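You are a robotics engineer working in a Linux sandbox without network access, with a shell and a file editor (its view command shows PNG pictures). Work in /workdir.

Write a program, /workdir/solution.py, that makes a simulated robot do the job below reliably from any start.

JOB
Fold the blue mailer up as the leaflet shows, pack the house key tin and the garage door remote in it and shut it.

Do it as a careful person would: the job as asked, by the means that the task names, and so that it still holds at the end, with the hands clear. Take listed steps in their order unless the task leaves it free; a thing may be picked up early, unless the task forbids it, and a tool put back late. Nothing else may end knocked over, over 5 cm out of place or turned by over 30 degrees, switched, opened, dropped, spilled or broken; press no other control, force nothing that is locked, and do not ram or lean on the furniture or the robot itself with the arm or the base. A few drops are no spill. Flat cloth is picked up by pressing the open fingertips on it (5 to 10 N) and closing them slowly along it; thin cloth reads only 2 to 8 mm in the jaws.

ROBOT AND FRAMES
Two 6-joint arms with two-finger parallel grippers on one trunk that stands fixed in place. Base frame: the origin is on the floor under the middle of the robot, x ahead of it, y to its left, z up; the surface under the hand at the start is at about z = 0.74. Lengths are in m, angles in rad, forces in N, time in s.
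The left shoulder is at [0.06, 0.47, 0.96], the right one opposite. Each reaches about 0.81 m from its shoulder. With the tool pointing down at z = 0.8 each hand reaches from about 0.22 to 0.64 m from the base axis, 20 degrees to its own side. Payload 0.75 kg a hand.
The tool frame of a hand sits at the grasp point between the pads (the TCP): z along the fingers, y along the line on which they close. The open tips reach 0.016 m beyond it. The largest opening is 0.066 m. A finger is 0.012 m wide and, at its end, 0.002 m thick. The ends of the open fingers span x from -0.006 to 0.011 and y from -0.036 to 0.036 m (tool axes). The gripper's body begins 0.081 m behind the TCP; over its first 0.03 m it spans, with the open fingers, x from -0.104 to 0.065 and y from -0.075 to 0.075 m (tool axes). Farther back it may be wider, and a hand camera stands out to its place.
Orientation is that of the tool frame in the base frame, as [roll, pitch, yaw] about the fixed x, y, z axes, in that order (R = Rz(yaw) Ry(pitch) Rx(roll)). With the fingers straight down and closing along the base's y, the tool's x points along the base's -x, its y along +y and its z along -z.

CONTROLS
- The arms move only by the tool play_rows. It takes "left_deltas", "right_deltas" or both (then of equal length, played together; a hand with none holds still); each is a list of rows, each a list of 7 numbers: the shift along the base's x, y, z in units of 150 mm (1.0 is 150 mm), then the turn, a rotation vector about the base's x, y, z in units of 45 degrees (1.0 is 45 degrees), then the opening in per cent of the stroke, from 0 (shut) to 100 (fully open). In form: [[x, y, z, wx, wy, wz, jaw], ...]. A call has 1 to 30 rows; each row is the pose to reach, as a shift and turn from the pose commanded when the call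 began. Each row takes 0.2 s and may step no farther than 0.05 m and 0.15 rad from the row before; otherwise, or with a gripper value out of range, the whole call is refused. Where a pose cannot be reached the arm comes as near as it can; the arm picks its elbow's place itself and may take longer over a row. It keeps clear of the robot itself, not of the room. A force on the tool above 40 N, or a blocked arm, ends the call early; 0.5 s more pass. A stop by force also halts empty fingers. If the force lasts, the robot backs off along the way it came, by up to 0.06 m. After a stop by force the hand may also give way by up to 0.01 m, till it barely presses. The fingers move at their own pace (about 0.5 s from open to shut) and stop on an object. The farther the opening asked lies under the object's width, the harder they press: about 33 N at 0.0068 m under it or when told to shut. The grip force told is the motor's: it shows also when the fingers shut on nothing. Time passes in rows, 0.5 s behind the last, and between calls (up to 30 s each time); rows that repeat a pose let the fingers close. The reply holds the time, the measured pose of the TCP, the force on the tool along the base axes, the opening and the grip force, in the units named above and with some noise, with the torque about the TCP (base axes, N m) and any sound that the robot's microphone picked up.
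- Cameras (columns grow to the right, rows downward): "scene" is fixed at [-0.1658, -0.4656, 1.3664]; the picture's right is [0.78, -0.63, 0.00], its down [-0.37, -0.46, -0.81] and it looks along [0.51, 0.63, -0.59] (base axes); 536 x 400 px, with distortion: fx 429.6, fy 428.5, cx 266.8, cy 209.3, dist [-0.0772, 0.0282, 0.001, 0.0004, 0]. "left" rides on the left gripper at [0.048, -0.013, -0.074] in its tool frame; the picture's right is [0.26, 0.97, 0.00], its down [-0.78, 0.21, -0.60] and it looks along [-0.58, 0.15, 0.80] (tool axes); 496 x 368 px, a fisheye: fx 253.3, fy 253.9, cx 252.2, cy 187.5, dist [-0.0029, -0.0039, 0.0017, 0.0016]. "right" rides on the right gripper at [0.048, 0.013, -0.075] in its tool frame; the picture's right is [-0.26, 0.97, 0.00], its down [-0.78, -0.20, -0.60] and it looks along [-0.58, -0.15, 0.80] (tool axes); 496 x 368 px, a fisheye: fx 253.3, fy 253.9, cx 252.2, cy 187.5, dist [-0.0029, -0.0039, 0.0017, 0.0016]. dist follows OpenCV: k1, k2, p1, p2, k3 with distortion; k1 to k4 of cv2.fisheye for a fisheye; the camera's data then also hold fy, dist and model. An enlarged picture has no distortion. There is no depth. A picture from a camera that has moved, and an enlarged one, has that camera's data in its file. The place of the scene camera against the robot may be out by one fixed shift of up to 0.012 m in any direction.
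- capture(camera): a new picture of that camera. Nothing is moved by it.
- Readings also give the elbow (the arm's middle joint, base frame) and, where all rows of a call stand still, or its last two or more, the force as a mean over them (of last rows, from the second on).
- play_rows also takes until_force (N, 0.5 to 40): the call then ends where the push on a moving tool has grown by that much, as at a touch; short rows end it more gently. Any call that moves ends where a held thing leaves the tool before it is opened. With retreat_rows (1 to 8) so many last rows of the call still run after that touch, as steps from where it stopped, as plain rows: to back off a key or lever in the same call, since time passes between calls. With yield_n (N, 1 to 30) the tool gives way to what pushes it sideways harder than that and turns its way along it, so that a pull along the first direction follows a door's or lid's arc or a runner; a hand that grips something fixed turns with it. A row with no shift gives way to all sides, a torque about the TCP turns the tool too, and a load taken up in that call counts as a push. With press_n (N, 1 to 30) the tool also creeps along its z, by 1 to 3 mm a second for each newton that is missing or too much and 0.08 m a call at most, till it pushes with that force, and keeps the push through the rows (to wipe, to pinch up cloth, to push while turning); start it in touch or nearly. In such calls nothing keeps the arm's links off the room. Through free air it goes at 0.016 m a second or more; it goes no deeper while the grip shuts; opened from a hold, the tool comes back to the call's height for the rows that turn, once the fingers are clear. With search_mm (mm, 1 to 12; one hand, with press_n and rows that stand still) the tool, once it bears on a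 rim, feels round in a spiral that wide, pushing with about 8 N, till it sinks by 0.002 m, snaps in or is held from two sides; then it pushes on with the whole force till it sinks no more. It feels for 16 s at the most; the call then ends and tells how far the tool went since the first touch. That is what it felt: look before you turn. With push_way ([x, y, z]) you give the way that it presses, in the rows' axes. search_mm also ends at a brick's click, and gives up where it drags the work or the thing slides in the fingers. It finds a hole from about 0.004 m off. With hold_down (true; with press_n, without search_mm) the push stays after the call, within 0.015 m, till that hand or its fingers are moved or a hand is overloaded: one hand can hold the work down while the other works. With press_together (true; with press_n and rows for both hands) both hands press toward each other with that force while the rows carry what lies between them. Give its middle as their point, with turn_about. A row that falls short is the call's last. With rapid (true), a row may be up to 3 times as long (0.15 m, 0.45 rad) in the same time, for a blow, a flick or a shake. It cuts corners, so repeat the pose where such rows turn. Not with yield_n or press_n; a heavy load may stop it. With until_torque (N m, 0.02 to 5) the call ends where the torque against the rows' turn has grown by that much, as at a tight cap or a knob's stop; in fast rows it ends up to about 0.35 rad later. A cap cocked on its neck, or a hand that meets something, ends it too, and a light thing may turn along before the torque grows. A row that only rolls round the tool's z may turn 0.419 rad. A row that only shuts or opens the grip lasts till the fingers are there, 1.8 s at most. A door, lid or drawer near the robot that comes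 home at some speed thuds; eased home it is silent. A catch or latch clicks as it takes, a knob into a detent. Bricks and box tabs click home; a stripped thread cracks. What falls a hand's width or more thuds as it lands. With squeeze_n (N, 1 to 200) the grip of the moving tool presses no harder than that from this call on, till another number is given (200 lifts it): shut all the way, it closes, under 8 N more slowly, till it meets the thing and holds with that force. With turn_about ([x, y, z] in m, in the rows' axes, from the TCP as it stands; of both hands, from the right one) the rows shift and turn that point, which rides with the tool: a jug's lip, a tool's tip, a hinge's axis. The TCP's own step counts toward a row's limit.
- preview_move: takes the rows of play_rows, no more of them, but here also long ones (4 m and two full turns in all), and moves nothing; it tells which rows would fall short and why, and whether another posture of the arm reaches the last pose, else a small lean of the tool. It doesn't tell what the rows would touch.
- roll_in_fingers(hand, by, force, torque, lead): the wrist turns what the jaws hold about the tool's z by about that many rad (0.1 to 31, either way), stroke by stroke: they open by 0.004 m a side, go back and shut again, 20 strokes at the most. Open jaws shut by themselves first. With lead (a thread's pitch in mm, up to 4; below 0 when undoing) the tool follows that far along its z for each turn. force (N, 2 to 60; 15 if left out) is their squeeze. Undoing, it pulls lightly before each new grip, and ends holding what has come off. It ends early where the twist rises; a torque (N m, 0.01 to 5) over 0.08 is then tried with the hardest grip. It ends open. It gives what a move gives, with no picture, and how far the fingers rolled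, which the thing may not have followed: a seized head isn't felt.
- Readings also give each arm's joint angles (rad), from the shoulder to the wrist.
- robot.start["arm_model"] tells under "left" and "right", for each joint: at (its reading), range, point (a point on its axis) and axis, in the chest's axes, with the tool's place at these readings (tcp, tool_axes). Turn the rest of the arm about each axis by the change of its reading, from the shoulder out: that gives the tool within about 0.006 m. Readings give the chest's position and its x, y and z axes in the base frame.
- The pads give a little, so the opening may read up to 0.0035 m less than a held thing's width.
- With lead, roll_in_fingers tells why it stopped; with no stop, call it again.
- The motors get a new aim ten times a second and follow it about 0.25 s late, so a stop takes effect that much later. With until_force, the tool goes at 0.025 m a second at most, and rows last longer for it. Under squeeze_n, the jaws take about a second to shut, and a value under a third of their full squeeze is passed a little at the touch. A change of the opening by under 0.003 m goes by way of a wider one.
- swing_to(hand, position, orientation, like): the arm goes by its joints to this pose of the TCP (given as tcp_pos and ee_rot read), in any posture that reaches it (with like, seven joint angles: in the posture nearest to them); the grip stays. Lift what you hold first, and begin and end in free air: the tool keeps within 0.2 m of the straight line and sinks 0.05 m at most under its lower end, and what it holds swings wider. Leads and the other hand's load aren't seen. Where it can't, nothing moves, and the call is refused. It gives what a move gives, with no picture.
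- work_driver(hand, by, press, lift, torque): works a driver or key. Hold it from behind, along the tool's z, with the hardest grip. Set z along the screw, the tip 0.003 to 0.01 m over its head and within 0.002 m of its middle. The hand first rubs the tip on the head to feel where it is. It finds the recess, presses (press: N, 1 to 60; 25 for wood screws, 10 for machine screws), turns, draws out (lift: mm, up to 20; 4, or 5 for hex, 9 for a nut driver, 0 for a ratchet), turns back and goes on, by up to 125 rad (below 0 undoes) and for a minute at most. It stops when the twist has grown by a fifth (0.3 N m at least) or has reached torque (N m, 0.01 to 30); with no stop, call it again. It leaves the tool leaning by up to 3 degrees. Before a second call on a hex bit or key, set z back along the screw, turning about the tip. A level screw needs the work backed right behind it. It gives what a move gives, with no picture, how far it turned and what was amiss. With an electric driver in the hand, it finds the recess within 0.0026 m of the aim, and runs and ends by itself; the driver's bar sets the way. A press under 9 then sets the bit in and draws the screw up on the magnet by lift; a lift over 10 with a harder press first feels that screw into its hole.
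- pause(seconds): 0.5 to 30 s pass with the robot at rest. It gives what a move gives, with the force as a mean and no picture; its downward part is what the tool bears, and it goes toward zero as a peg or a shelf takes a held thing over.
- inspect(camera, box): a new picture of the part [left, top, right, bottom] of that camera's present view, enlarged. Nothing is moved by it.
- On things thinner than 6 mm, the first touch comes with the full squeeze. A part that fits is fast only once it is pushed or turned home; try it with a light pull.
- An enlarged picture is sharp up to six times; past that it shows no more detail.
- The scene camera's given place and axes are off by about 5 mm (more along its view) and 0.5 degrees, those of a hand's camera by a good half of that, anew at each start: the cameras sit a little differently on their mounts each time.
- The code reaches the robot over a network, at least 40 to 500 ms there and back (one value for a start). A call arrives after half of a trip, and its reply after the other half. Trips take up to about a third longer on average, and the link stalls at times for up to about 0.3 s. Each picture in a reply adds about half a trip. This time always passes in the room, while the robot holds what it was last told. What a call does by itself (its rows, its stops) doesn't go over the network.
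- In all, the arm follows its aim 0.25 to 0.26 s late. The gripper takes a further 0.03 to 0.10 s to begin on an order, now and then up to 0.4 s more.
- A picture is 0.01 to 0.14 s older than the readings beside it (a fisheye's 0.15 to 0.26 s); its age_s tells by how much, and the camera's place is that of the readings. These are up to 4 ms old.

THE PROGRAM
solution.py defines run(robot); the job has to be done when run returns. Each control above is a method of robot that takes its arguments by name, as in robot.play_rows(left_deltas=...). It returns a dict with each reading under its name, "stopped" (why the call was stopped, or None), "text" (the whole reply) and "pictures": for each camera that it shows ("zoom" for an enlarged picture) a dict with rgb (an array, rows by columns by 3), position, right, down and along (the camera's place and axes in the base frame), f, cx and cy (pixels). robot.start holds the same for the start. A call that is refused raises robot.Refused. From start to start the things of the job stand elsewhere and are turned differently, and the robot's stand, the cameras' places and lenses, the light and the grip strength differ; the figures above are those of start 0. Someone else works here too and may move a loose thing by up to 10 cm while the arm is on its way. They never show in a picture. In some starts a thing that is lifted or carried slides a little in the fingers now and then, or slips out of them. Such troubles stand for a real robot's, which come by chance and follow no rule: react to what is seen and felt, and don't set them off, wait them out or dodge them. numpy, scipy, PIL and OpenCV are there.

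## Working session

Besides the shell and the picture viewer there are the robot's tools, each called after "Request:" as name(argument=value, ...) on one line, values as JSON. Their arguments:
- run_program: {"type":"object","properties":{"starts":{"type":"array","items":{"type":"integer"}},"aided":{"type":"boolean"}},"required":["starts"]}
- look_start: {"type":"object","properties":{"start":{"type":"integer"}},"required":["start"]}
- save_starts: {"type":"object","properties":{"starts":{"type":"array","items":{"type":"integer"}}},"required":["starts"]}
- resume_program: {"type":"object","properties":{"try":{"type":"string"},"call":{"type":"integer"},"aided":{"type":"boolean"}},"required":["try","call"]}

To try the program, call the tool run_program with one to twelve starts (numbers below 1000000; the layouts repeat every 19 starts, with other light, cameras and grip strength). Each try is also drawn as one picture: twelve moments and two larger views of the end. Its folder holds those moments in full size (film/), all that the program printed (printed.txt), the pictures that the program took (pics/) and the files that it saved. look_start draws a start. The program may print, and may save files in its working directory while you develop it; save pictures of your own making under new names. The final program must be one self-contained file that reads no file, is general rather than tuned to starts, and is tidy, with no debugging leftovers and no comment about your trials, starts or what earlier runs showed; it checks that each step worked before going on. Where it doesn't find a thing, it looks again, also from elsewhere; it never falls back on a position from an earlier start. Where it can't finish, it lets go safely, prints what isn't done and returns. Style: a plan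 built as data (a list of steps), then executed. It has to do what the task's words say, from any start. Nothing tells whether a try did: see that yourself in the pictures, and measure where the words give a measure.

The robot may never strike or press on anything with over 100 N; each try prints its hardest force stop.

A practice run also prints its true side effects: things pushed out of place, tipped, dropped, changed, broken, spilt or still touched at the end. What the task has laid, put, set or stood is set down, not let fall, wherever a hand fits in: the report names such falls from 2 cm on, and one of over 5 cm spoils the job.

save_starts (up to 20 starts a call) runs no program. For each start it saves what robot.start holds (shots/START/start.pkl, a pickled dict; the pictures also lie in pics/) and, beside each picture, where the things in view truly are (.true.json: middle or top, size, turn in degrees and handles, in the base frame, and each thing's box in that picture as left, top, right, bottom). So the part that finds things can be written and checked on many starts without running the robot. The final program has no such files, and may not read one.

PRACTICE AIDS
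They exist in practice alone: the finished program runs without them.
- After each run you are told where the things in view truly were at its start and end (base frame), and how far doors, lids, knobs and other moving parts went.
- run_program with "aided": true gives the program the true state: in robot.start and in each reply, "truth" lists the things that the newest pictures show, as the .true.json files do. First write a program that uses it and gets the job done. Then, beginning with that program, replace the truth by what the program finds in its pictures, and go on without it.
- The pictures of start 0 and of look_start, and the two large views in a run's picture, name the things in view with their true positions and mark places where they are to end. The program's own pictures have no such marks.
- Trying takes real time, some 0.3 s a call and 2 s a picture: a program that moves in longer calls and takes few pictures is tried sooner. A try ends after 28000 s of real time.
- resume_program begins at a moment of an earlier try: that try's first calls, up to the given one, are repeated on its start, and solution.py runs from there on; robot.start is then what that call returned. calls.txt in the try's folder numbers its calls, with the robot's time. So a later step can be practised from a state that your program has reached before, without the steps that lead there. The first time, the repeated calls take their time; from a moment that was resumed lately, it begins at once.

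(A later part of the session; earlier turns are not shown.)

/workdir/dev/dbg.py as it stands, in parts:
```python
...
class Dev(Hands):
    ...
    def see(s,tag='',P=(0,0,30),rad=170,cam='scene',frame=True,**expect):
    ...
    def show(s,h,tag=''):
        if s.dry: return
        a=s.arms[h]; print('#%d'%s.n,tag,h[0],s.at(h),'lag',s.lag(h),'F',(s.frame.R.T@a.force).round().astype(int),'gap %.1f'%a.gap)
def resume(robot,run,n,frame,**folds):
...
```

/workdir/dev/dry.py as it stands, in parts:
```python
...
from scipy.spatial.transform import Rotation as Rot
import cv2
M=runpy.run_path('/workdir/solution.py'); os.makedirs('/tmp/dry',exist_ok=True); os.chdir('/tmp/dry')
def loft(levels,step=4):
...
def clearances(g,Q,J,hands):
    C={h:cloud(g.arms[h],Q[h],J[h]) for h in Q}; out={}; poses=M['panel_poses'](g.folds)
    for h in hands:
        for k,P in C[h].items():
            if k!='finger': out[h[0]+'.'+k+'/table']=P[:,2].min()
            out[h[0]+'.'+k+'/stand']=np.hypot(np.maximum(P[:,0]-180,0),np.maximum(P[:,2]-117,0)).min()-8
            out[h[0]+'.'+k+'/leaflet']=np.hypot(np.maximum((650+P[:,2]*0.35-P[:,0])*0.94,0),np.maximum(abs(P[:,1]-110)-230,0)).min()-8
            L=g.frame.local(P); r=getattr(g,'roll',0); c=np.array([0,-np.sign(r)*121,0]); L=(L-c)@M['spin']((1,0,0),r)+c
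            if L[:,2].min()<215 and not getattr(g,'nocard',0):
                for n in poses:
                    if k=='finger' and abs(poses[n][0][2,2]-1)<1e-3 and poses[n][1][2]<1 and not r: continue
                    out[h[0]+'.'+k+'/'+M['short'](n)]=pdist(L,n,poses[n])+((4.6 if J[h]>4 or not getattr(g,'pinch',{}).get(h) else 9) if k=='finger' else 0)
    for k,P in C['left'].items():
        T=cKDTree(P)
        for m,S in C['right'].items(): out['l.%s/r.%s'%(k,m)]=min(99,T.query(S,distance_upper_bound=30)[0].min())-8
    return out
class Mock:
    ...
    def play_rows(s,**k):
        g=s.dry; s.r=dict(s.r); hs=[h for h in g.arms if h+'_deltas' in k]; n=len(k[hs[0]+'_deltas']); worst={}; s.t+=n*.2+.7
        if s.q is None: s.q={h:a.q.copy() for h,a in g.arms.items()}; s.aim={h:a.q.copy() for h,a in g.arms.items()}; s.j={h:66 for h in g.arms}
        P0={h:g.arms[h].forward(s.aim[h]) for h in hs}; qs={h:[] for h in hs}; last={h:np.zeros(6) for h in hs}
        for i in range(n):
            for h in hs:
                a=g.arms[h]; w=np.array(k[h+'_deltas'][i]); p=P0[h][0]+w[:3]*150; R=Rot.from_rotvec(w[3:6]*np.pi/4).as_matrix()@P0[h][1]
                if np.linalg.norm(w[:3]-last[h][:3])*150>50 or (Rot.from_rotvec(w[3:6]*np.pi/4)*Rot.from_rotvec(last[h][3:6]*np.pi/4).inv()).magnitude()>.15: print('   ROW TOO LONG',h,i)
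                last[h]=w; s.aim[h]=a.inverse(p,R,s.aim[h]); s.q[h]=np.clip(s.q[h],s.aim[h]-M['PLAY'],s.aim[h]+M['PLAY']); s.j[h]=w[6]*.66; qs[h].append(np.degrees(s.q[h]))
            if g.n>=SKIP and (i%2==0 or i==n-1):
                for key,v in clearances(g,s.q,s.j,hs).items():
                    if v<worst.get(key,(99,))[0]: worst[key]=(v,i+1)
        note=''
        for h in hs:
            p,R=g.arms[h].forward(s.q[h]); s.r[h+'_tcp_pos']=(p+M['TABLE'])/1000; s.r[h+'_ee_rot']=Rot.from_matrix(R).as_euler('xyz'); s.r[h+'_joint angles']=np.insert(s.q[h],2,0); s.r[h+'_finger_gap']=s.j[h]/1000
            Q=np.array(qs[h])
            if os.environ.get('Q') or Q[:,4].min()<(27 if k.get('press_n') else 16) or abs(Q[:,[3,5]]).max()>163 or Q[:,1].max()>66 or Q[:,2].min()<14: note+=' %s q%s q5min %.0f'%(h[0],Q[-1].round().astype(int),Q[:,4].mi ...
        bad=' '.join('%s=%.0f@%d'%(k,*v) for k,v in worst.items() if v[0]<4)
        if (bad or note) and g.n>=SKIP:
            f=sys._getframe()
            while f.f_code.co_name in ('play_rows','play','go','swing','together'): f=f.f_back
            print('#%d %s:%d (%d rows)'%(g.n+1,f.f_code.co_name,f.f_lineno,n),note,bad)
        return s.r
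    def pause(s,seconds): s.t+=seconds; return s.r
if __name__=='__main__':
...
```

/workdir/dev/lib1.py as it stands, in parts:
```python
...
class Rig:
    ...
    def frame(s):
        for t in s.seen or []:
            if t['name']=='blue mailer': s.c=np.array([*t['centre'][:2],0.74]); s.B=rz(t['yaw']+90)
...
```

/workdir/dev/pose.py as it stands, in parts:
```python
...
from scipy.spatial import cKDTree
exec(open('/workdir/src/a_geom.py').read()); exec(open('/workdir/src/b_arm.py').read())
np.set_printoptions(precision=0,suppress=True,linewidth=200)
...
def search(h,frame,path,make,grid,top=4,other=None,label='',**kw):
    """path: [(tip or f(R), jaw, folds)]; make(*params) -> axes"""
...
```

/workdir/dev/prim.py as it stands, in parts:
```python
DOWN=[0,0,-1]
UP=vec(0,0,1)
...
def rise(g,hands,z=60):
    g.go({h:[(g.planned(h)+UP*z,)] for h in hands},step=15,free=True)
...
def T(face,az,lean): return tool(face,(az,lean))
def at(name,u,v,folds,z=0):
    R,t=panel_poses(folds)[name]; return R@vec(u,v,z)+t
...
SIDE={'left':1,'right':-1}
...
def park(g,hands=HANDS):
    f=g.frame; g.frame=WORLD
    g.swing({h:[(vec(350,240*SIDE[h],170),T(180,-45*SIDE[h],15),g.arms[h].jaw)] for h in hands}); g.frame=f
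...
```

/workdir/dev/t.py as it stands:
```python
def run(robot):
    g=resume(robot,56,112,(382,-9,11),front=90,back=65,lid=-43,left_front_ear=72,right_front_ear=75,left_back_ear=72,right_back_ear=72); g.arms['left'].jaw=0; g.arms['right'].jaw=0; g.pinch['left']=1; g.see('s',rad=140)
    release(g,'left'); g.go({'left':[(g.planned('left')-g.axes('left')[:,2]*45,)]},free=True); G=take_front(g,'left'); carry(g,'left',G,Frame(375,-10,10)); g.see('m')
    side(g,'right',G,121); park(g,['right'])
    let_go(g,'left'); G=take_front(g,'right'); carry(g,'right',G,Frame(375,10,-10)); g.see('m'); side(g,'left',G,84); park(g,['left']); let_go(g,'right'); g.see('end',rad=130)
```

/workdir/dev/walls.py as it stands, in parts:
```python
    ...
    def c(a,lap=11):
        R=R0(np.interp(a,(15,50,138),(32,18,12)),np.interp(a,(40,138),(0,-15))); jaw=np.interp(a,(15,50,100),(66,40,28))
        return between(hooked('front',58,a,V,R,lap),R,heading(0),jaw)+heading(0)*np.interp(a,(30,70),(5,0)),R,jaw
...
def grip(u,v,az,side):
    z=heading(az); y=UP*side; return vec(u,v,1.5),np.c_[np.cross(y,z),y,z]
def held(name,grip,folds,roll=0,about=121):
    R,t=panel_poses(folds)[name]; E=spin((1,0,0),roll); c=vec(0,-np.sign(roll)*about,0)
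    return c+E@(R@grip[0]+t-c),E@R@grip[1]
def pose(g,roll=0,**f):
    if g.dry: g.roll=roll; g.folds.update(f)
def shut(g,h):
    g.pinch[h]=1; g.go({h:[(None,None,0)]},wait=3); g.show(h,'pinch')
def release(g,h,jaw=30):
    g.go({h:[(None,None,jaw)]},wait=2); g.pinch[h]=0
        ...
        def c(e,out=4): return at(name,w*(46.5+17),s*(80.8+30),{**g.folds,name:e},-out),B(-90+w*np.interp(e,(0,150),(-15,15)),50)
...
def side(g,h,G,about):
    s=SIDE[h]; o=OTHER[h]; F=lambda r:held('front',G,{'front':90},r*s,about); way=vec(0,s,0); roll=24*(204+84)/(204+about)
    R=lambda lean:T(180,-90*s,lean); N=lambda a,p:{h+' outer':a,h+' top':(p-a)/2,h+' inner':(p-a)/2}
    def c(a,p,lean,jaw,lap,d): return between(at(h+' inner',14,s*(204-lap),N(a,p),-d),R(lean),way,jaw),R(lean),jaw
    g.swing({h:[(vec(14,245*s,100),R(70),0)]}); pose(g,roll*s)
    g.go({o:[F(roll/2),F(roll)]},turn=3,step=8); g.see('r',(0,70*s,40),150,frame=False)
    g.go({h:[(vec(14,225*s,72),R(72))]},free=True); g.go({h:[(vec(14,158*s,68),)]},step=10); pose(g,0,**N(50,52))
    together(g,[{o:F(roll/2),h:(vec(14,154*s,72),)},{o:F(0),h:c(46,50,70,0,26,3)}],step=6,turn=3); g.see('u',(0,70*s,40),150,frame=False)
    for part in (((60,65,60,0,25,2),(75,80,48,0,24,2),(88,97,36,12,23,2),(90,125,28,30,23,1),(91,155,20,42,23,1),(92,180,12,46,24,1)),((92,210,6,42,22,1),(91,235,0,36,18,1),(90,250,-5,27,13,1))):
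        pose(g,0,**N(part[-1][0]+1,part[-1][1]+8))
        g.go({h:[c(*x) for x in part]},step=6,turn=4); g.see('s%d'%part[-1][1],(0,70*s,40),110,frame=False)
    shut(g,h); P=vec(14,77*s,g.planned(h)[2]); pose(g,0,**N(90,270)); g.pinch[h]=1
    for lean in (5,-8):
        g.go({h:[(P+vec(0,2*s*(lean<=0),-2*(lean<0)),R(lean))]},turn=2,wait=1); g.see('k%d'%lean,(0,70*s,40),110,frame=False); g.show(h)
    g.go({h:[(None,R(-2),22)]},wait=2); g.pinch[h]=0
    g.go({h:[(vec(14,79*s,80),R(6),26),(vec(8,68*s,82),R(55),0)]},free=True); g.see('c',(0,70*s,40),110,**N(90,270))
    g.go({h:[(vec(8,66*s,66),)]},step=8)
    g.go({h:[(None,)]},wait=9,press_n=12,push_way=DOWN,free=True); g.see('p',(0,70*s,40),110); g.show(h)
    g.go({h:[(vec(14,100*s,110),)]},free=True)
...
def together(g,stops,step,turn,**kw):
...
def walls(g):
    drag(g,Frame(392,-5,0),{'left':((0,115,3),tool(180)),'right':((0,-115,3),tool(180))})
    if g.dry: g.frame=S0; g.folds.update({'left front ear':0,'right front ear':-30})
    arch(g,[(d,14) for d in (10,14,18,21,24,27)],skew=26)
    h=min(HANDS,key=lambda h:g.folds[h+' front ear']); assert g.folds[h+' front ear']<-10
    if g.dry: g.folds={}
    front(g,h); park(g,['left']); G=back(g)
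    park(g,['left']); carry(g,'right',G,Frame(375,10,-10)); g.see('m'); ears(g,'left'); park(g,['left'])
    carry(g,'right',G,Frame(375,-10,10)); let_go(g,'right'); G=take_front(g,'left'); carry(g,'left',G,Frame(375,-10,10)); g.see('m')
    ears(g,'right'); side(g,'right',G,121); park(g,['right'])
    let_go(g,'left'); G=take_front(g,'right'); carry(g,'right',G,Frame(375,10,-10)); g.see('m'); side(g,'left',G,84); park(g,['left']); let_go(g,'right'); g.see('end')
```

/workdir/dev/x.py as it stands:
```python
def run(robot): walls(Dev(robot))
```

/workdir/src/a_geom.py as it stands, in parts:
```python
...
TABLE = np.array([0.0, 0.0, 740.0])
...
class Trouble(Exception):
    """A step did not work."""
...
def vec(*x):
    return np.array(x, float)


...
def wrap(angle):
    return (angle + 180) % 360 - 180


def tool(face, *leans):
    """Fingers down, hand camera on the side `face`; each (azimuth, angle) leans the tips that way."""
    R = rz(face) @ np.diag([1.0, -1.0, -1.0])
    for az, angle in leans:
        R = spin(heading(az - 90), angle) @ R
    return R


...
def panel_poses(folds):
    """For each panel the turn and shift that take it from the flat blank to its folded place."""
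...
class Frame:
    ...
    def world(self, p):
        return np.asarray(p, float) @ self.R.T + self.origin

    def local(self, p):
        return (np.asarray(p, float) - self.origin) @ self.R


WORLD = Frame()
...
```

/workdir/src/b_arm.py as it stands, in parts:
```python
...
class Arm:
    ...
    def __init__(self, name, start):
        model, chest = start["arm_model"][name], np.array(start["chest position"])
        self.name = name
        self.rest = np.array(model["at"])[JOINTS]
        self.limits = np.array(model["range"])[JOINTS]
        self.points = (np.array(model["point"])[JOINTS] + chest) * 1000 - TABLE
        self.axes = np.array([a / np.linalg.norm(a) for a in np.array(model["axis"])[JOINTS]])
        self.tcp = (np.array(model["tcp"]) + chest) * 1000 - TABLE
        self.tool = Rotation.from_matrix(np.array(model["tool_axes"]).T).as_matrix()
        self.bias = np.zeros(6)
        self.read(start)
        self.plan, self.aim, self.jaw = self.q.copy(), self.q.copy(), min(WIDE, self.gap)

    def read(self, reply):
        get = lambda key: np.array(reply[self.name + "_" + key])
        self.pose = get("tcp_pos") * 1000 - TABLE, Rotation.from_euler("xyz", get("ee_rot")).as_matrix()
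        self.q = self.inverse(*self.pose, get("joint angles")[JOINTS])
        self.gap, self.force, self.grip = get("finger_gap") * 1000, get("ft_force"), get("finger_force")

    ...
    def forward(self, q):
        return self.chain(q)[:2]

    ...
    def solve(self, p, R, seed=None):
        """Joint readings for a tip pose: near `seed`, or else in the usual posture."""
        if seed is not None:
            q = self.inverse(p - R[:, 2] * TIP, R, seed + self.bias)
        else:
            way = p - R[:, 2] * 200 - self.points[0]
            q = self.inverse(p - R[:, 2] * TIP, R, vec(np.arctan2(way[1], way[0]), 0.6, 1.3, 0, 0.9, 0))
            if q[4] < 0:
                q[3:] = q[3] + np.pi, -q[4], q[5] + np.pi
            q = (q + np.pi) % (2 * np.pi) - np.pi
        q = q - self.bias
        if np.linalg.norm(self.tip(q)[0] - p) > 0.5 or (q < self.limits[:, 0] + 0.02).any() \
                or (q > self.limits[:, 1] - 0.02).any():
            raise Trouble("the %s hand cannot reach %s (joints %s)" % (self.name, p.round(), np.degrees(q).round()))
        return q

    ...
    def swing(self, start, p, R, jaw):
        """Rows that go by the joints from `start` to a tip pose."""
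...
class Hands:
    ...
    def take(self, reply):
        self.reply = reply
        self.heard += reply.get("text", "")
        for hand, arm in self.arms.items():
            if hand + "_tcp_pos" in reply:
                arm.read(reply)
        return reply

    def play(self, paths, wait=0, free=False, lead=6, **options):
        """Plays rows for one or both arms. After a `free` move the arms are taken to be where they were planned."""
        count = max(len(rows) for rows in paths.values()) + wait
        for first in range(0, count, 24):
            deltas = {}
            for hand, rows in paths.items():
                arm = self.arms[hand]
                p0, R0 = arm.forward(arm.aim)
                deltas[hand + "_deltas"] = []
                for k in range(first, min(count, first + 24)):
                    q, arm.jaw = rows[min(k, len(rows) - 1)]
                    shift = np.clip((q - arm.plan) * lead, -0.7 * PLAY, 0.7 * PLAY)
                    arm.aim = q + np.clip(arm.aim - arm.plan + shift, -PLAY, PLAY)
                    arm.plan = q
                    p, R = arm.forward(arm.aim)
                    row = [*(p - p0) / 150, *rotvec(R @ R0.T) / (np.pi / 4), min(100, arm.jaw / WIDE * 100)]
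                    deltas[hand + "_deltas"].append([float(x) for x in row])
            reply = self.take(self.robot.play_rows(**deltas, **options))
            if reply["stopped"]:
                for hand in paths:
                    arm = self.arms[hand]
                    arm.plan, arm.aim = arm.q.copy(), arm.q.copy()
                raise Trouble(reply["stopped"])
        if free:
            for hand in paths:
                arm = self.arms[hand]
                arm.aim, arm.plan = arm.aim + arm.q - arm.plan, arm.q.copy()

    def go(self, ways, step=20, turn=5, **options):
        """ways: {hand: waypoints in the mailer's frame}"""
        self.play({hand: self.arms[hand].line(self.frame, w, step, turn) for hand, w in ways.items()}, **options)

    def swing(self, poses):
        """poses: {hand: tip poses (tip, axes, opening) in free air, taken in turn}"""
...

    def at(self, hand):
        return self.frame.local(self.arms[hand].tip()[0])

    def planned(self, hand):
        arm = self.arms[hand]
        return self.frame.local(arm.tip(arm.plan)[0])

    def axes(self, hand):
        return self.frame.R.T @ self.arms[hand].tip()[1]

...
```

View /workdir/pics/m0.png

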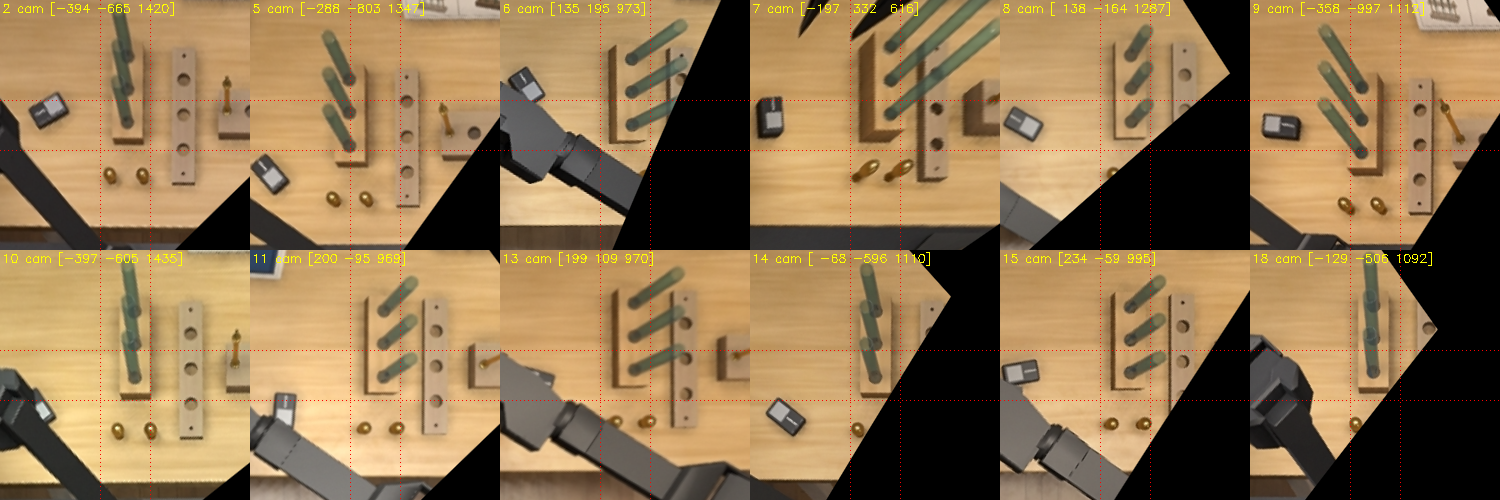

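```bash
cd /workdir
python3 - <<'E'
s=open('/workdir/dev/dry.py').read()
s=s.replace("            L=g.frame.local(P);","            out[h[0]+'.'+k+'/vases']=min(np.linalg.norm(np.maximum([1,-1,1]*(P-c),0)[:,[0]]*0+np.maximum(np.c_[c[0]-P[:,0],P[:,1]-c[1],P[:,2]-c[2]],0),axis=1).min() for c in (np.array([378,-378,155]),np.array([275,-352,50])))-10\n            L=g.frame.local(P);")
open('/workdir/dev/dry.py','w').write(s)
s=open('/workdir/src/b_arm.py').read()
s=s.replace("""        for first in range(0, count, 24):
            deltas = {}
""","""        first = 0
        while first < count:
            deltas = {}
""").replace("""            if reply["stopped"]:
                for hand in paths:
                    arm = self.arms[hand]
                    arm.plan, arm.aim = arm.q.copy(), arm.q.copy()
                raise Trouble(reply["stopped"])
""","""            if not reply["stopped"]:
                first += 24
                continue
            for hand in paths:
                arm = self.arms[hand]
                arm.plan, arm.aim = arm.q.copy(), arm.q.copy()
            if "left the tool" not in reply["stopped"]:
                raise Trouble(reply["stopped"])
            print("   ", reply["stopped"][:60])
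            first += max(1, int(re.search(r"row (\\d+)", reply["stopped"]).group(1)) - 2)
""")
open('/workdir/src/b_arm.py','w').write(s)
s=open('/workdir/src/a_geom.py').read()
s=s.replace("import cv2\n","import re\n\nimport cv2\n",1); open('/workdir/src/a_geom.py','w').write(s)
s=open('/workdir/dev/walls.py').read()
s=s.replace("g.swing({h:[(vec(14,245*s,100),R(70),0)]}); pose(g,roll*s)","g.swing({h:[(vec(-75,165*s,110),R(60),0)]}); pose(g,roll*s)")
s=s.replace("g.go({h:[(vec(14,225*s,72),R(72))]},free=True); g.go({h:[(vec(14,158*s,68),)]},step=10)","g.go({h:[(vec(-75,160*s,62),R(66))]},free=True); g.go({h:[(vec(14,158*s,62),)]},step=12)")
s=s.replace("h:(vec(14,154*s,72),)},{o:F(0),h:c(46,50,70,0,26,3)}","h:(vec(14,154*s,68),)},{o:F(0),h:c(46,50,66,0,26,3)}").replace("(60,65,60,0,25,2)","(60,65,58,0,25,2)")
open('/workdir/dev/walls.py','w').write(s)
E
sed -i 's/Frame(375,-10,10)/Frame(375,25,5)/' dev/t.py
./mk dev/prim.py dev/walls.py dev/t.py; python3 dev/dry.py | cut -c1-260; ./mk dev/prim.py dev/walls.py dev/x.py;  python3 dev/dry.py | grep vases | cut -c1-260
```

```text
#15 side:560 (8 rows)  r.finger/RBE=3@8
#19 side:564 (4 rows)  r.finger/RBE=3@1 r.finger/RO=4@1
#29 take_front:514 (6 rows)  r.finger/RT=3@6
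#40 side:560 (8 rows)  l.finger/LBE=3@8
#44 side:564 (4 rows)  l.finger/LBE=3@1
#51 let_go:570 (3 rows)  r.finger/RI=3@1
time 108 s, 52 calls
#102 side:556 (3 rows)  r.wrist/vases=-10@3 r.forearm/vases=-10@3
#103 side:556 (8 rows)  r.wrist/vases=-10@1 r.forearm/vases=-10@1
#104 side:557 (8 rows)  l q[ 55  32 101  25  23 -44] q5min 14 r.wrist/vases=-10@1 r.forearm/vases=-9@1
#105 side:560 (23 rows)  r.wrist/vases=-2@1
```

```bash
cd /workdir; sed -i 's/Frame(375,-10,10)/Frame(375,25,5)/g' dev/walls.py; ./mk dev/prim.py dev/walls.py dev/x.py;  python3 dev/dry.py | cut -c1-200 | grep -E "vases|q5|ROW|time|Trouble|stand|leaflet"; ./mk dev/prim.py dev/walls.py dev/t.py
```

```text
time 295 s, 143 calls
```

Request:
resume_program(try="runs/056_start11", call=112, aided=true)

```text
start 11: the program ran to its end; ended at 325 s after 74 calls; force stops 0; side effects: none; picture: runs/061_start11/film.png
truly, at the start (base frame, m): blue mailer middle [0.37, 0.053, 0.741], turned -97.0 degrees; house key tin middle [0.443, 0.358, 0.748], turned 157.0 degrees; blue mailer inside top [0.373, 0.052, 0.743], turned -97.0 degrees; garage door remote middle [0.381, -0.262, 0.748], turned -5.0 degrees; blue mailer right wall top middle [0.353, -0.091, 0.741], turned to -0.0 degrees (shut 90.0, open 0.0); blue mailer right outer wall middle [0.356, -0.059, 0.741], turned to -0.0 degrees (shut 90.0, open 0.0); blue mailer right inner wall middle [0.349, -0.122, 0.741], turned to -0.0 degrees (shut 90.0, open 0.0); blue mailer right front ear middle [0.284, -0.038, 0.741], turned to -0.0 degrees (shut 90.0, open 0.0); blue mailer right back ear middle [0.431, -0.055, 0.741], turned to 0.0 degrees (shut 90.0, open 0.0); blue mailer front wall middle [0.295, 0.062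, 0.741], turned to 0.0 degrees (shut 90.0, open 0.0); blue mailer back wall middle [0.445, 0.044, 0.741], turned to -0.0 degrees (shut 90.0, open 0.0); blue mailer right lid wing middle [0.507, -0.057, 0.741], turned to 0.0 degrees (shut 90.0, open 0.0); blue mailer lid middle [0.518, 0.035, 0.741], turned to -0.0 degrees (shut 90.0, open 0.0); blue mailer left front ear middle [0.308, 0.161, 0.741], turned to -0.0 degrees (shut 90.0, open 0.0); blue mailer left outer wall middle [0.383, 0.164, 0.741], turned to -0.0 degrees (shut 90.0, open 0.0); blue mailer left wall top middle [0.387, 0.197, 0.741], turned to -0.0 degrees (shut 90.0, open 0.0)
truly, at the end (base frame, m): blue mailer middle [0.375, 0.008, 0.741], turned -99.0 degrees; house key tin middle [0.443, 0.358, 0.748], turned 157.0 degrees; blue mailer inside top [0.379, 0.007, 0.743], turned -99.0 degrees; garage door remote middle [0.381, -0.262, 0.748], turned -5.0 degrees; blue mailer left wall top middle [0.388, 0.087, 0.799], turned to 94.0 degrees (shut 90.0, open 0.0); blue mailer right wall top middle [0.362, -0.071, 0.799], turned to 93.2 degrees (shut 90.0, open 0.0); blue mailer left front ear middle [0.361, 0.091, 0.769], turned to 89.4 degrees (shut 90.0, open 0.0); blue mailer right lid wing middle [0.471, -0.102, 0.81], turned to 1.0 degrees (shut 90.0, open 0.0); blue mailer left outer wall middle [0.388, 0.09, 0.771], turned to 89.5 degrees (shut 90.0, open 0.0); blue mailer left inner wall middle [0.387, 0.083, 0.771], turned to 85.3 degrees (shut 90.0, open 0.0); blue mailer right outer wall middle [0.362, -0.075, 0.771], turned to 89.5 degrees (shut 90.0, open 0.0); blue mailer right back ear middle [0.401, -0.078, 0.775], turned to 89.2 degrees (shut 90.0, open 0.0); blue mailer left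 back ear middle [0.427, 0.081, 0.775], turned to 89.2 degrees (shut 90.0, open 0.0); blue mailer right inner wall middle [0.363, -0.068, 0.771], turned to 86.1 degrees (shut 90.0, open 0.0); blue mailer right front ear middle [0.336, -0.067, 0.769], turned to 89.4 degrees (shut 90.0, open 0.0); blue mailer left lid wing middle [0.5, 0.082, 0.81], turned to 1.0 degrees (shut 90.0, open 0.0)
truly, parts that move: blue mailer right wall top turns from 90 (shut) to 0 (open) degrees: -0 at the start, -0 to 96.5 on the way, 93.2 at the end; blue mailer right outer wall turns from 90 (shut) to 0 (open) degrees: -0 at the start, -0 to 90.6 on the way, 89.5 at the end; blue mailer right inner wall turns from 90 (shut) to 0 (open) degrees: -0 at the start, -0 to 119.6 on the way, 86.1 at the end; blue mailer right front ear turns from 90 (shut) to 0 (open) degrees: -0 at the start, -0 to 90.4 on the way, 89.4 at the end; blue mailer right back ear turns from 90 (shut) to 0 (open) degrees: 0 at the start, 0 to 90.4 on the way, 89.2 at the end; blue mailer front wall turns from 90 (shut) to 0 (open) degrees: 0 at the start, 0 to 90.3 on the way, 89.1 at the end; blue mailer back wall turns from 90 (shut) to 0 (open) degrees: -0 at the start, -0 to 66.5 on the way, 66.1 at the end; blue mailer right lid wing turns from 90 (shut) to 0 (open) degrees: 0 at the start, 0 to 1.1 on the way, 1 at the end
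#113 01s back=66 LBE=74 RBE=70 @382,-9,11
#117 02h front=87 @382,-9,11
#119 pinch l [-49.2  45.5  37.1] lag [-1.2 -2.5  2.1] F [0 2 1] gap 2.2
#123 03m front=89 @384,30,6
#126 04r LI=4 LO=11 LT=5 @390,40,6 tilt 20
#130 05u LO=1 LT=1 RFE=82 RI=6 RO=40 RT=7 @393,32,7
#132 06s180 RBE=89 RFE=89 RI=11 RO=89 RT=76 @393,31,7
#134 07s250 RI=63 RT=96 @393,31,7
#135 pinch r [ 18.1 -78.4  20.9] lag [ 4.1 -5.4 -1.8] F [ -6 -10   5] gap 8.7
#137 08k5 RBE=90 RI=120 RO=90 RT=60 @394,32,8
#137  r [ 17.3 -78.3  21. ] lag [ 3.3 -1.3 -1.8] F [6 5 2] gap 8.5
#139 09k-8 RI=104 RT=77 @394,31,8
#139  r [ 17.4 -79.6  20.9] lag [ 3.4 -0.6  0.1] F [-7 -9  4] gap 9.5
#142 10c RO=90 @393,31,7
   SOUND 144 .0001], [-0.0003, -0.0001, 1.0]] heard: click
#145 11p RBE=90 RFE=90 RI=86 RO=91 RT=94 @394,32,8
#145  r [  6.3 -66.2  57.6] lag [0. 0. 0.] F [-8 -7 13] gap 0.1
#152 12h LI=1 lid=-46 RBE=89 RFE=89 RO=90 @392,29,7
#154 pinch r [-48.6 -46.9  33. ] lag [-1.4  1.1 -2. ] F [-2 -3  2] gap 1.6
#158 13m  @375,11,-10 tilt 1
#161 14r  @376,2,-10 tilt 24
#165 15u front=86 LFE=80 LI=5 LO=40 LT=6 LW=1 @379,12,-10 tilt 3
#167 16s180 front=88 LBE=90 LFE=90 LI=12 LO=90 LT=76 @377,11,-10 tilt 1
#169 17s250 LI=62 LO=89 LT=96 @377,11,-10 tilt 1
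#170 pinch l [14.2 80.2 19.2] lag [ 0.2  7.1 -3.6] F [-4  6  4] gap 9.0
#172 18k5 LI=120 LO=90 LT=60 @379,9,-11
#172  l [13.6 79.5 19.3] lag [-0.4  2.5 -3.4] F [ 5 -3  3] gap 8.6
#174 19k-8 LI=104 LT=77 @378,10,-11 tilt 1
#174  l [13.1 81.4 19.3] lag [-0.9  2.4 -1.5] F [-5  6  6] gap 9.4
#177 20c LO=90 @378,11,-10
   SOUND 179 0.0001], [-0.0003, 0.0001, 1.0]] heard: click
#180 21p LBE=90 LI=86 LO=90 LT=94 @379,10,-11
#180  l [ 7.8 62.1 55.1] lag [0. 0. 0.] F [-7  5 13] gap 0.1
#186 22end LBE=89 LI=85 LO=90 @375,8,-9
```

```bash
cd /workdir
python3 - <<'E'
import json,glob
d=json.load(open(glob.glob('/workdir/shots/11/pics/*scene.true.json')[0])); d=d if isinstance(d,list) else list(d.values())[0]
for t in d:
    if 'mailer' not in t['name']: print(t)
E
cat > dev/lid.py <<'E'
def pack(g,h,xy,yaw,width,u,v):
    s=SIDE[h]; f=g.frame; g.frame=WORLD
    face=min((yaw,yaw+180),key=lambda a:abs(wrap(a-s*130))); P=vec(*xy,0)
    g.swing({h:[(P+UP*90,tool(face),66)]}); g.go({h:[(P+UP*30,)]},free=True); g.go({h:[(P+UP*5,)]},step=10); g.go({h:[(None,None,0)]},wait=4); g.show(h,'grip')
    g.go({h:[(P+UP*140,)]},free=True); g.frame=f
    R=T(0,90*np.sign(v),15); z=3+5+width/2*np.sin(np.radians(15))
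    g.swing({h:[(vec(u,v*.6,130),R,0)]}); g.go({h:[(vec(u,v*.6,70),)]},free=True); g.go({h:[(vec(u,v*.7,45),),(vec(u,v,z+5),),(vec(u,v,z),)]},step=8); g.show(h,'down'); g.see('in',frame=False)
    g.go({h:[(None,None,width+7)]},wait=3); g.go({h:[(vec(u,v*.9,40),),(vec(u,v*.5,120),)]},free=True,step=12); park(g,[h]); g.see('in',rad=110)
    if not g.dry:
        for n in ('house key tin','garage door remote'):
            if n in g.seen: t=g.seen[n]; print(n,g.frame.local(np.array(t['centre'])*1000-TABLE),'%.0f'%wrap(t['yaw']-g.frame.yaw),t.get('tilt'))
def settle_lid(g,b,l,**k): pose(g,back=b,lid=l-b,**k)
def raise_lid(g,h='left'):
    s=SIDE[h]; n=h+' wing'; G=grip(157,100*s,-90*s,-s); b0=g.folds['back']; l0=b0+g.folds['lid']
    W=lambda b,l,w:held(n,G,{'back':b,'lid':l-b,n:w}); R=W(b0,l0,28)[1]; p=W(b0,l0,0)[0]
    g.swing({h:[(p-R[:,2]*60,R,50)]}); g.go({h:[(p-R[:,2]*40,)]},free=True); g.go({h:[(p,)]},step=10); g.pinch[h]=1
    g.go({h:[(*W(b0,l0,20),0)]},step=4,wait=3); g.show(h,'wing'); g.see('w',(80,0,70),frame=False)
    for k in (.25,.5,.75,1) if g.dry else (1,):
        b=b0+(90-b0)*k; l=l0+(82-l0)*k; settle_lid(g,b,l,**{n:20})
        g.go({h:[W(b0+(90-b0)*x,l0+(82-l0)*x,20) for x in ((k,) if g.dry else (.25,.5,.75,1))]},step=8,turn=4)
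    g.see('up',(46,0,90),back=90,lid=-8)
def wing(g,h,gamma):
    s=SIDE[h]; n=h+' wing'; G=grip(160,102*s,-160*s,-s); W=lambda w:held(n,G,{**g.folds,n:w}); w0=g.folds.get(n,0)
    p,R=W(w0); g.swing({h:[(p-R[:,2]*60,R,30)]}); g.go({h:[(p-R[:,2]*35,)]},free=True); g.go({h:[(p,)]},step=10); shut(g,h)
    for part in ([[w] for w in (30,60,90,120)] if g.dry else [np.linspace(w0,120,9)[1:]]):
        pose(g,**{n:part[-1]}); g.go({h:[W(w) for w in part]},step=8,turn=6)
    g.see('w120',(46,0,90),frame=False); g.show(h); pose(g,**{n:60})
    g.go({h:[W(w) for w in (100,80,60)]},step=12,turn=8); release(g,h); p,R=W(60); g.go({h:[(p-R[:,2]*45,)]},free=True); g.see('w60',(46,0,90))
    Rl,tl=panel_poses(g.folds)['lid']; R=Rl@grip(0,0,-(90+gamma)*s,-s)[1]
    def c(w,r=32,gap=None):
        a=np.radians(w); hh=r*np.sin(a); gap=hh+10 if gap is None else gap
        return Rl@vec(160,s*(72+r*np.cos(a)),1.5+hh-gap/2)+tl,R,gap
    w0=g.folds[n]; p=c(w0-15,gap=42)[0]; out=vec(0,s,0)
    g.swing({h:[(p+out*30-R[:,2]*30,R,42)]}); g.go({h:[(p+out*15,)]},free=True); pose(g,**{n:180}); g.pinch[h]=1
    g.go({h:[c(w,gap=42 if w<100 else None) for w in (w0-15,w0,75,90,105,120,135,150)]},step=6); g.see('w150',(46,0,90),frame=False)
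    g.go({h:[(Rl@vec(160,s*46,3)+tl,R,0)]},step=4,wait=3); g.show(h,'sandwich'); g.see('w175',(46,0,90))
    return c,(vec(160,s*46,3),Rl.T@R)
def unwing(g,h,c):
    s=SIDE[h]; g.go({h:[c(w) for w in (150,130,110,90,75)]+[(c(75)[0]+vec(0,25*s,25),)]},step=10,free=True); g.pinch[h]=0; pose(g,**{h+' wing':92})
def shut_lid(g,G,A='left',B='right'):
    L=lambda l,b=89:held('lid',G,{'back':b,'lid':l-b}); l0=g.folds['back']+g.folds['lid']
    for part in ([[l] for l in (100,120,138)] if g.dry else [np.linspace(l0,138,6)[1:]]):
        settle_lid(g,89,part[-1]); g.go({A:[L(l) for l in part]},step=8,turn=4)
    g.see('l138',(0,0,80)); g.show(A)
    def F(l,f,r=30,d=1): return at('flap',194.4+r,12,{'back':89,'lid':l-89,'flap':f},-d),tool(180,(0,np.interp(f,(0,110),(0,22))),(90,12))
    p,R=F(138,0,d=15); g.swing({B:[(p+UP*30,R,0)]}); g.go({B:[(p,)]},free=True); pose(g,flap=125)
    g.go({B:[F(138,f,np.interp(f,(0,120),(32,24))) for f in range(0,121,15)]},step=6); g.see('f120',(0,0,80),frame=False); g.show(B)
    settle_lid(g,89,156,flap=112)
    together(g,[{A:L(l),B:F(l,f,r)} for l,f,r in ((144,120,24),(150,117,23),(156,112,22))],step=4,turn=2); g.see('l156',(0,0,80),frame=False); g.show(A)
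    p=F(156,95,22)[0]; g.go({B:[(p,),(p+UP*45,)]},free=True,step=10); g.see('tucked',(0,0,80))
    def K(l,d=1): return at('lid',180,-8,{'back':89,'lid':l-89},-d),T(180,90,12)
    g.go({B:[K(156,22),K(156,0)]},step=8)
    p,R=L(156); up=-panel_poses({'back':89,'lid':67})['lid'][0][:,2]
    g.go({A:[(p+up*3,R,16)]},wait=2); g.go({A:[(p+up*3-R[:,2]*60,),(p+up*20-R[:,2]*70,)]},step=8,free=True); g.pinch[A]=0; g.see('out',(0,0,60),frame=False)
    settle_lid(g,90,180,flap=90,**{A+' wing':90})
    g.go({B:[K(l,0) for l in (162,168,174,180)]},step=4); g.see('shut',(0,0,60),frame=False)
    g.go({B:[(None,)]},wait=9,press_n=10,push_way=DOWN,free=True); g.show(B); g.see('press',(0,0,60),frame=False)
    rise(g,[B]); park(g); g.see('end',(0,0,40),110)
def finish(g):
    raise_lid(g); c,_=wing(g,'right',40); release(g,'left'); g.go({'left':[(g.planned('left')-g.axes('left')[:,2]*45,)]},free=True); g.see('l',(46,0,90),left_wing=10)
    _,G=wing(g,'left',8); unwing(g,'right',c); g.see('r',(46,0,90)); shut_lid(g,G)
E
cat > dev/t.py <<'E'
DONE={s+' '+p:90 for s in SIDE for p in ('front ear','back ear','outer','top','inner')}
def run(robot):
    g=resume(robot,61,186,(375,8,-9),front=90,back=66,lid=-46,**DONE); g.see('s',rad=140)
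    if g.dry: park(g)
    pack(g,'left',(443,358),157,50,4,-30); pack(g,'right',(381,-262),-5,44,4,33); finish(g)
E
./mk dev/prim.py dev/walls.py dev/lid.py dev/t.py; python3 dev/dry.py 2>&1| cut -c1-260
```

```text
#43 wing:617 (6 rows)  r.bar/flap=1@6
#60 wing:617 (6 rows)  l.bar/flap=-0@6
Traceback (most recent call last):
  File "/workdir/dev/dry.py", line 84, in <module>
    m=Mock(); M['run'](m); print('time %.0f s, %d calls'%(m.t,m.dry.n))
              ~~~~~~~~^^^
  File "/workdir/solution.py", line 657, in run
    pack(g,'left',(443,358),157,50,4,-30); pack(g,'right',(381,-262),-5,44,4,33); finish(g)
                                                                                  ~~~~~~^^^
  File "/workdir/solution.py", line 652, in finish
    _,G=wing(g,'left',8); unwing(g,'right',c); g.see('r',(46,0,90)); shut_lid(g,G)
                                                                     ~~~~~~~~^^^^^
  File "/workdir/solution.py", line 634, in shut_lid
    settle_lid(g,89,part[-1]); g.go({A:[L(l) for l in part]},step=8,turn=4)
                               ~~~~^^^^^^^^^^^^^^^^^^^^^^^^^^^^^^^^^^^^^^^^
  File "/workdir/solution.py", line 301, in go
    self.play({hand: self.arms[hand].line(self.frame, w, step, turn) for hand, w in ways.items()}, **options)
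                     ~~~~~~~~~~~~~~~~~~~~^^^^^^^^^^^^^^^^^^^^^^^^^^^
  File "/workdir/solution.py", line 232, in line
    q = self.solve(p + (p1 - p) * k, rodrigues(w * k) @ R, q)
  File "/workdir/solution.py", line 217, in solve
    raise Trouble("the %s hand cannot reach %s (joints %s)" % (self.name, p.round(), np.degrees(q).round()))
<run_path>.Trouble: the left hand cannot reach [404.  50. 108.] (joints [  30.   45.  102.  109.   68. -175.])Traceback (most recent call last):
  File "<stdin>", line 3, in <module>
TypeError: 'float' object is not iterable
```

```bash
cd /workdir; python3 - <<'E'
s=open('/workdir/src/b_arm.py').read()
s=s.replace("""            if q[4] < 0:
                q[3:]""","""            if (q[4] < 0) != self.flipped:
                q[3:]""").replace("""        self.bias = np.zeros(6)
""","""        self.bias = np.zeros(6)
        self.flipped = False
""").replace("""    def at(self, hand):""","""    def flip(self, hand, p, R):
        \"\"\"Takes the wrist over to its other posture, ending at a tip pose in free air.\"\"\"
        arm = self.arms[hand]
        arm.flipped = not arm.flipped
        goal = arm.solve(self.frame.world(p), self.frame.R @ R)
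        at, axes = arm.forward(goal)
        self.take(self.robot.swing_to(hand=hand, position=((at + TABLE) / 1000).tolist(),
                                      orientation=Rotation.from_matrix(axes).as_euler("xyz").tolist(),
                                      like=np.insert(goal, 2, 0).tolist()))
        arm.aim, arm.plan = goal, arm.q.copy()

    def at(self, hand):""")
open('/workdir/src/b_arm.py','w').write(s)
s=open('/workdir/dev/dry.py').read()
s=s.replace("    def pause(s","""    def swing_to(s,hand,position,orientation,like):
        h=hand; s.q[h]=np.delete(like,2); s.aim[h]=s.q[h].copy(); s.r=dict(s.r); s.r[h+'_tcp_pos']=position; s.r[h+'_ee_rot']=orientation; s.r[h+'_joint angles']=like; s.t+=4; print('flip',np.degrees(like).round()); return s.r
    def pause(s""").replace("Q[:,4].min()","abs(Q[:,4]).min()")
open('/workdir/dev/dry.py','w').write(s)
s=open('/workdir/dev/lid.py').read()
s=s.replace("grip(160,102*s,-160*s,-s)","grip(162,102*s,-153*s,-s)")
s=s.replace("    g.swing({h:[(p+out*30-R[:,2]*30,R,42)]})","    if gamma<20: g.swing({h:[(vec(0,200*s,190),T(180,-90*s,50),42)]}); g.flip(h,vec(0,200*s,190),R)\n    g.swing({h:[(p+out*30-R[:,2]*30,R,42)]})")
s=s.replace("rise(g,[B]); park(g); g.see","rise(g,[B]); park(g,[B]); g.see")
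open('/workdir/dev/lid.py','w').write(s)
E
./mk dev/prim.py dev/walls.py dev/lid.py dev/t.py; Q=1 python3 dev/dry.py 2>&1| cut -c1-200 | awk '/\[|flip|time|rror|rouble/' | sed 's/  */ /g' | tail -75; python3 -c "
import json,glob
d=json.load(open(glob.glob('/workdir/shots/11/pics/*scene.true.json')[0])); print(str(d)[:100]); print([t for t in d['things'] if 'mailer' not in t['name']] if 'things' in d else d.keys())"
```

```text
#12 pack:611 (10 rows) l q[ 52 41 64 14 62 -141] q5min 51 
#13 park:445 (24 rows) l q[ 41 7 108 7 47 -5] q5min 47 
#14 park:445 (7 rows) l q[ 37 -3 121 5 43 35] q5min 43 
#15 pack:607 (3 rows) r q[ 32 18 110 3 54 38] q5min 50 
#16 pack:607 (3 rows) r q[ 32 25 112 3 45 37] q5min 45 
#17 pack:607 (3 rows) r q[ 32 29 112 3 41 37] q5min 41 
#18 pack:607 (5 rows) r q[ 32 29 112 3 41 37] q5min 41 
#19 pack:608 (7 rows) r q[ 32 12 106 3 64 38] q5min 44 
#20 pack:610 (24 rows) r q[ 50 38 67 9 66 -92] q5min 64 
#21 pack:610 (5 rows) r q[ 54 43 58 10 67 -119] q5min 66 
#22 pack:610 (4 rows) r q[ 54 47 63 10 58 -120] q5min 58 
#23 pack:610 (9 rows) r q[ 54 55 59 11 54 -120] q5min 54 
#24 pack:611 (4 rows) r q[ 54 55 59 11 54 -120] q5min 54 
#25 pack:611 (10 rows) r q[ 53 43 61 10 65 -119] q5min 55 
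#26 park:445 (24 rows) r q[ 39 5 111 6 51 14] q5min 51 
#27 park:445 (4 rows) r q[ 36 -1 119 5 49 36] q5min 49 
#28 raise_lid:619 (12 rows) l q[ 17 41 92 84 56 -60] q5min 44 
#29 raise_lid:619 (2 rows) l q[ 19 43 90 85 55 -60] q5min 55 
#30 raise_lid:619 (5 rows) l q[ 23 48 85 87 52 -59] q5min 52 
#31 raise_lid:620 (6 rows) l q[ 22 51 83 92 59 -62] q5min 54 
#32 raise_lid:623 (4 rows) l q[ 23 46 93 101 58 -85] q5min 58 
#33 raise_lid:623 (4 rows) l q[ 24 43 102 110 59 -109] q5min 58 
#34 raise_lid:623 (4 rows) l q[ 25 42 108 119 63 -132] q5min 60 
#35 raise_lid:623 (4 rows) l q[ 26 42 113 125 70 -153] q5min 65 
#36 wing:627 (14 rows) r q[ 32 21 92 32 59 -60] q5min 49 
#37 wing:627 (2 rows) r q[ 33 24 92 33 56 -61] q5min 56 
#38 wing:627 (4 rows) r q[ 35 28 92 35 51 -62] q5min 51 
#39 shut:520 (4 rows) r q[ 35 28 92 35 51 -62] q5min 51 
#40 wing:629 (5 rows) r q[ 43 22 99 18 38 -16] q5min 38 
#41 wing:629 (5 rows) r q[52 24 95 -8 43 40] q5min 38 
#42 wing:629 (6 rows) r q[ 57 33 80 -17 62 76] q5min 46 
#43 wing:629 (6 rows) r q[ 58 47 54 -17 87 100] q5min 66 
#44 wing:631 (9 rows) r q[52 24 95 -8 43 40] q5min 43 
#45 release:522 (3 rows) r q[52 24 95 -8 43 40] q5min 43 
#46 wing:631 (3 rows) r q[52 18 96 -8 49 39] q5min 45 
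#47 wing:638 (14 rows) r q[ 24 20 114 75 47 -107] q5min 47 
#48 wing:638 (3 rows) r q[ 28 26 109 79 44 -107] q5min 44 
#49 wing:639 (17 rows) r q[ 35 31 98 76 40 -97] q5min 40 
#50 wing:640 (4 rows) r q[ 35 31 98 76 41 -97] q5min 41 
#51 release:522 (3 rows) l q[ 26 42 113 125 70 -153] q5min 70 
#52 finish:664 (3 rows) l q[ 20 40 119 120 74 -155] q5min 71 
#53 wing:627 (14 rows) l q[ 31 28 80 30 63 -66] q5min 63 
#54 wing:627 (2 rows) l q[ 33 29 80 30 60 -66] q5min 60 
#55 wing:627 (5 rows) l q[ 34 33 82 32 55 -68] q5min 55 
#56 shut:520 (4 rows) l q[ 34 33 82 32 55 -68] q5min 55 
#57 wing:629 (4 rows) l q[ 38 28 90 26 44 -44] q5min 44 
#58 wing:629 (5 rows) l q[46 25 94 5 37 6] q5min 37 
#59 wing:629 (5 rows) l q[ 54 30 86 -14 48 53] q5min 38 
#60 wing:629 (6 rows) l q[ 57 41 66 -19 69 83] q5min 51 
#61 wing:631 (9 rows) l q[46 25 94 5 37 6] q5min 37 
#62 release:522 (3 rows) l q[46 25 94 5 37 6] q5min 37 
#63 wing:631 (3 rows) l q[46 19 95 5 42 6] q5min 38 
#64 wing:637 (9 rows) l q[ 15 14 109 59 62 -24] q5min 44 
flip [ 8. 28. 0. 112. -95. -89. 47.]
#66 wing:638 (4 rows) l q[ 14 45 96 -90 -85 46] q5min 85 
#67 wing:638 (3 rows) l q[ 20 46 95 -85 -81 47] q5min 81 
#68 wing:639 (17 rows) l q[ 28 48 90 -80 -76 49] q5min 76 
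#69 wing:640 (4 rows) l q[ 28 48 90 -80 -76 49] q5min 76 
#70 unwing:643 (11 rows) r q[ 30 22 109 75 44 -101] q5min 41 
#71 shut_lid:647 (5 rows) l q[ 29 46 97 -76 -75 26] q5min 75 
#72 shut_lid:647 (5 rows) l q[ 30 45 103 -70 -74 0] q5min 74 
#73 shut_lid:647 (5 rows) l q[ 31 46 107 -65 -76 -24] q5min 75 
#74 shut_lid:650 (21 rows) r q[57 38 57 7 75 66] q5min 45 
#75 shut_lid:650 (2 rows) r q[57 39 60 7 71 66] q5min 71 
#76 shut_lid:651 (19 rows) r q[ 65 39 75 -21 52 90] q5min 52 
#77 shut_lid:653 (9 rows) l q[ 32 48 109 -61 -79 -47] q5min 77 r q[ 66 41 77 -23 50 94] q5min 50 r.finger/lid=3@7 r.finger/flap=3@7
#78 shut_lid:654 (6 rows) r q[ 67 36 75 -21 56 91] q5min 50 
#79 shut_lid:656 (8 rows) r q[55 40 72 8 59 63] q5min 56 r.finger/lid=3@8
#80 shut_lid:658 (3 rows) l q[ 32 48 109 -61 -79 -46] q5min 79 l.finger/LO=4@1 l.finger/LT=3@3
#81 shut_lid:658 (11 rows) l q[ 22 43 115 -71 -83 -46] q5min 80 l.finger/LO=4@1 l.finger/LT=3@1 l.finger/LI=4@1
#82 shut_lid:660 (8 rows) r q[56 42 74 9 55 63] q5min 55 
#83 shut_lid:661 (10 rows) r q[56 42 74 9 55 63] q5min 55 
#84 rise:411 (5 rows) r q[56 37 71 8 63 64] q5min 56 r.finger/lid=3@1
#85 park:445 (9 rows) r q[ 36 -2 120 5 48 36] q5min 48 
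time 182 s, 85 calls
{'time_s': 0.0, 'things': [{'name': 'blue mailer', 'centre': [0.37, 0.053, 0.741], 'size': [0.166, 0
[{'name': 'house key tin', 'centre': [0.443, 0.358, 0.748], 'size': [0.082, 0.05, 0.016], 'yaw': 157.0, 'tilt': 0, 'foot_top_z': [0.74, 0.756], 'box': [219, 109, 236, 130]}, {'name': 'garage door remote', 'centre': [0.381, -0.262, 0.748], 'size': [0.072, 0.044, 0.016], 'yaw': -5.0, 'tilt': 0, 'foot_top_z': [0.74, 0.756], 'box': [346, 265, 370, 293]}]
```

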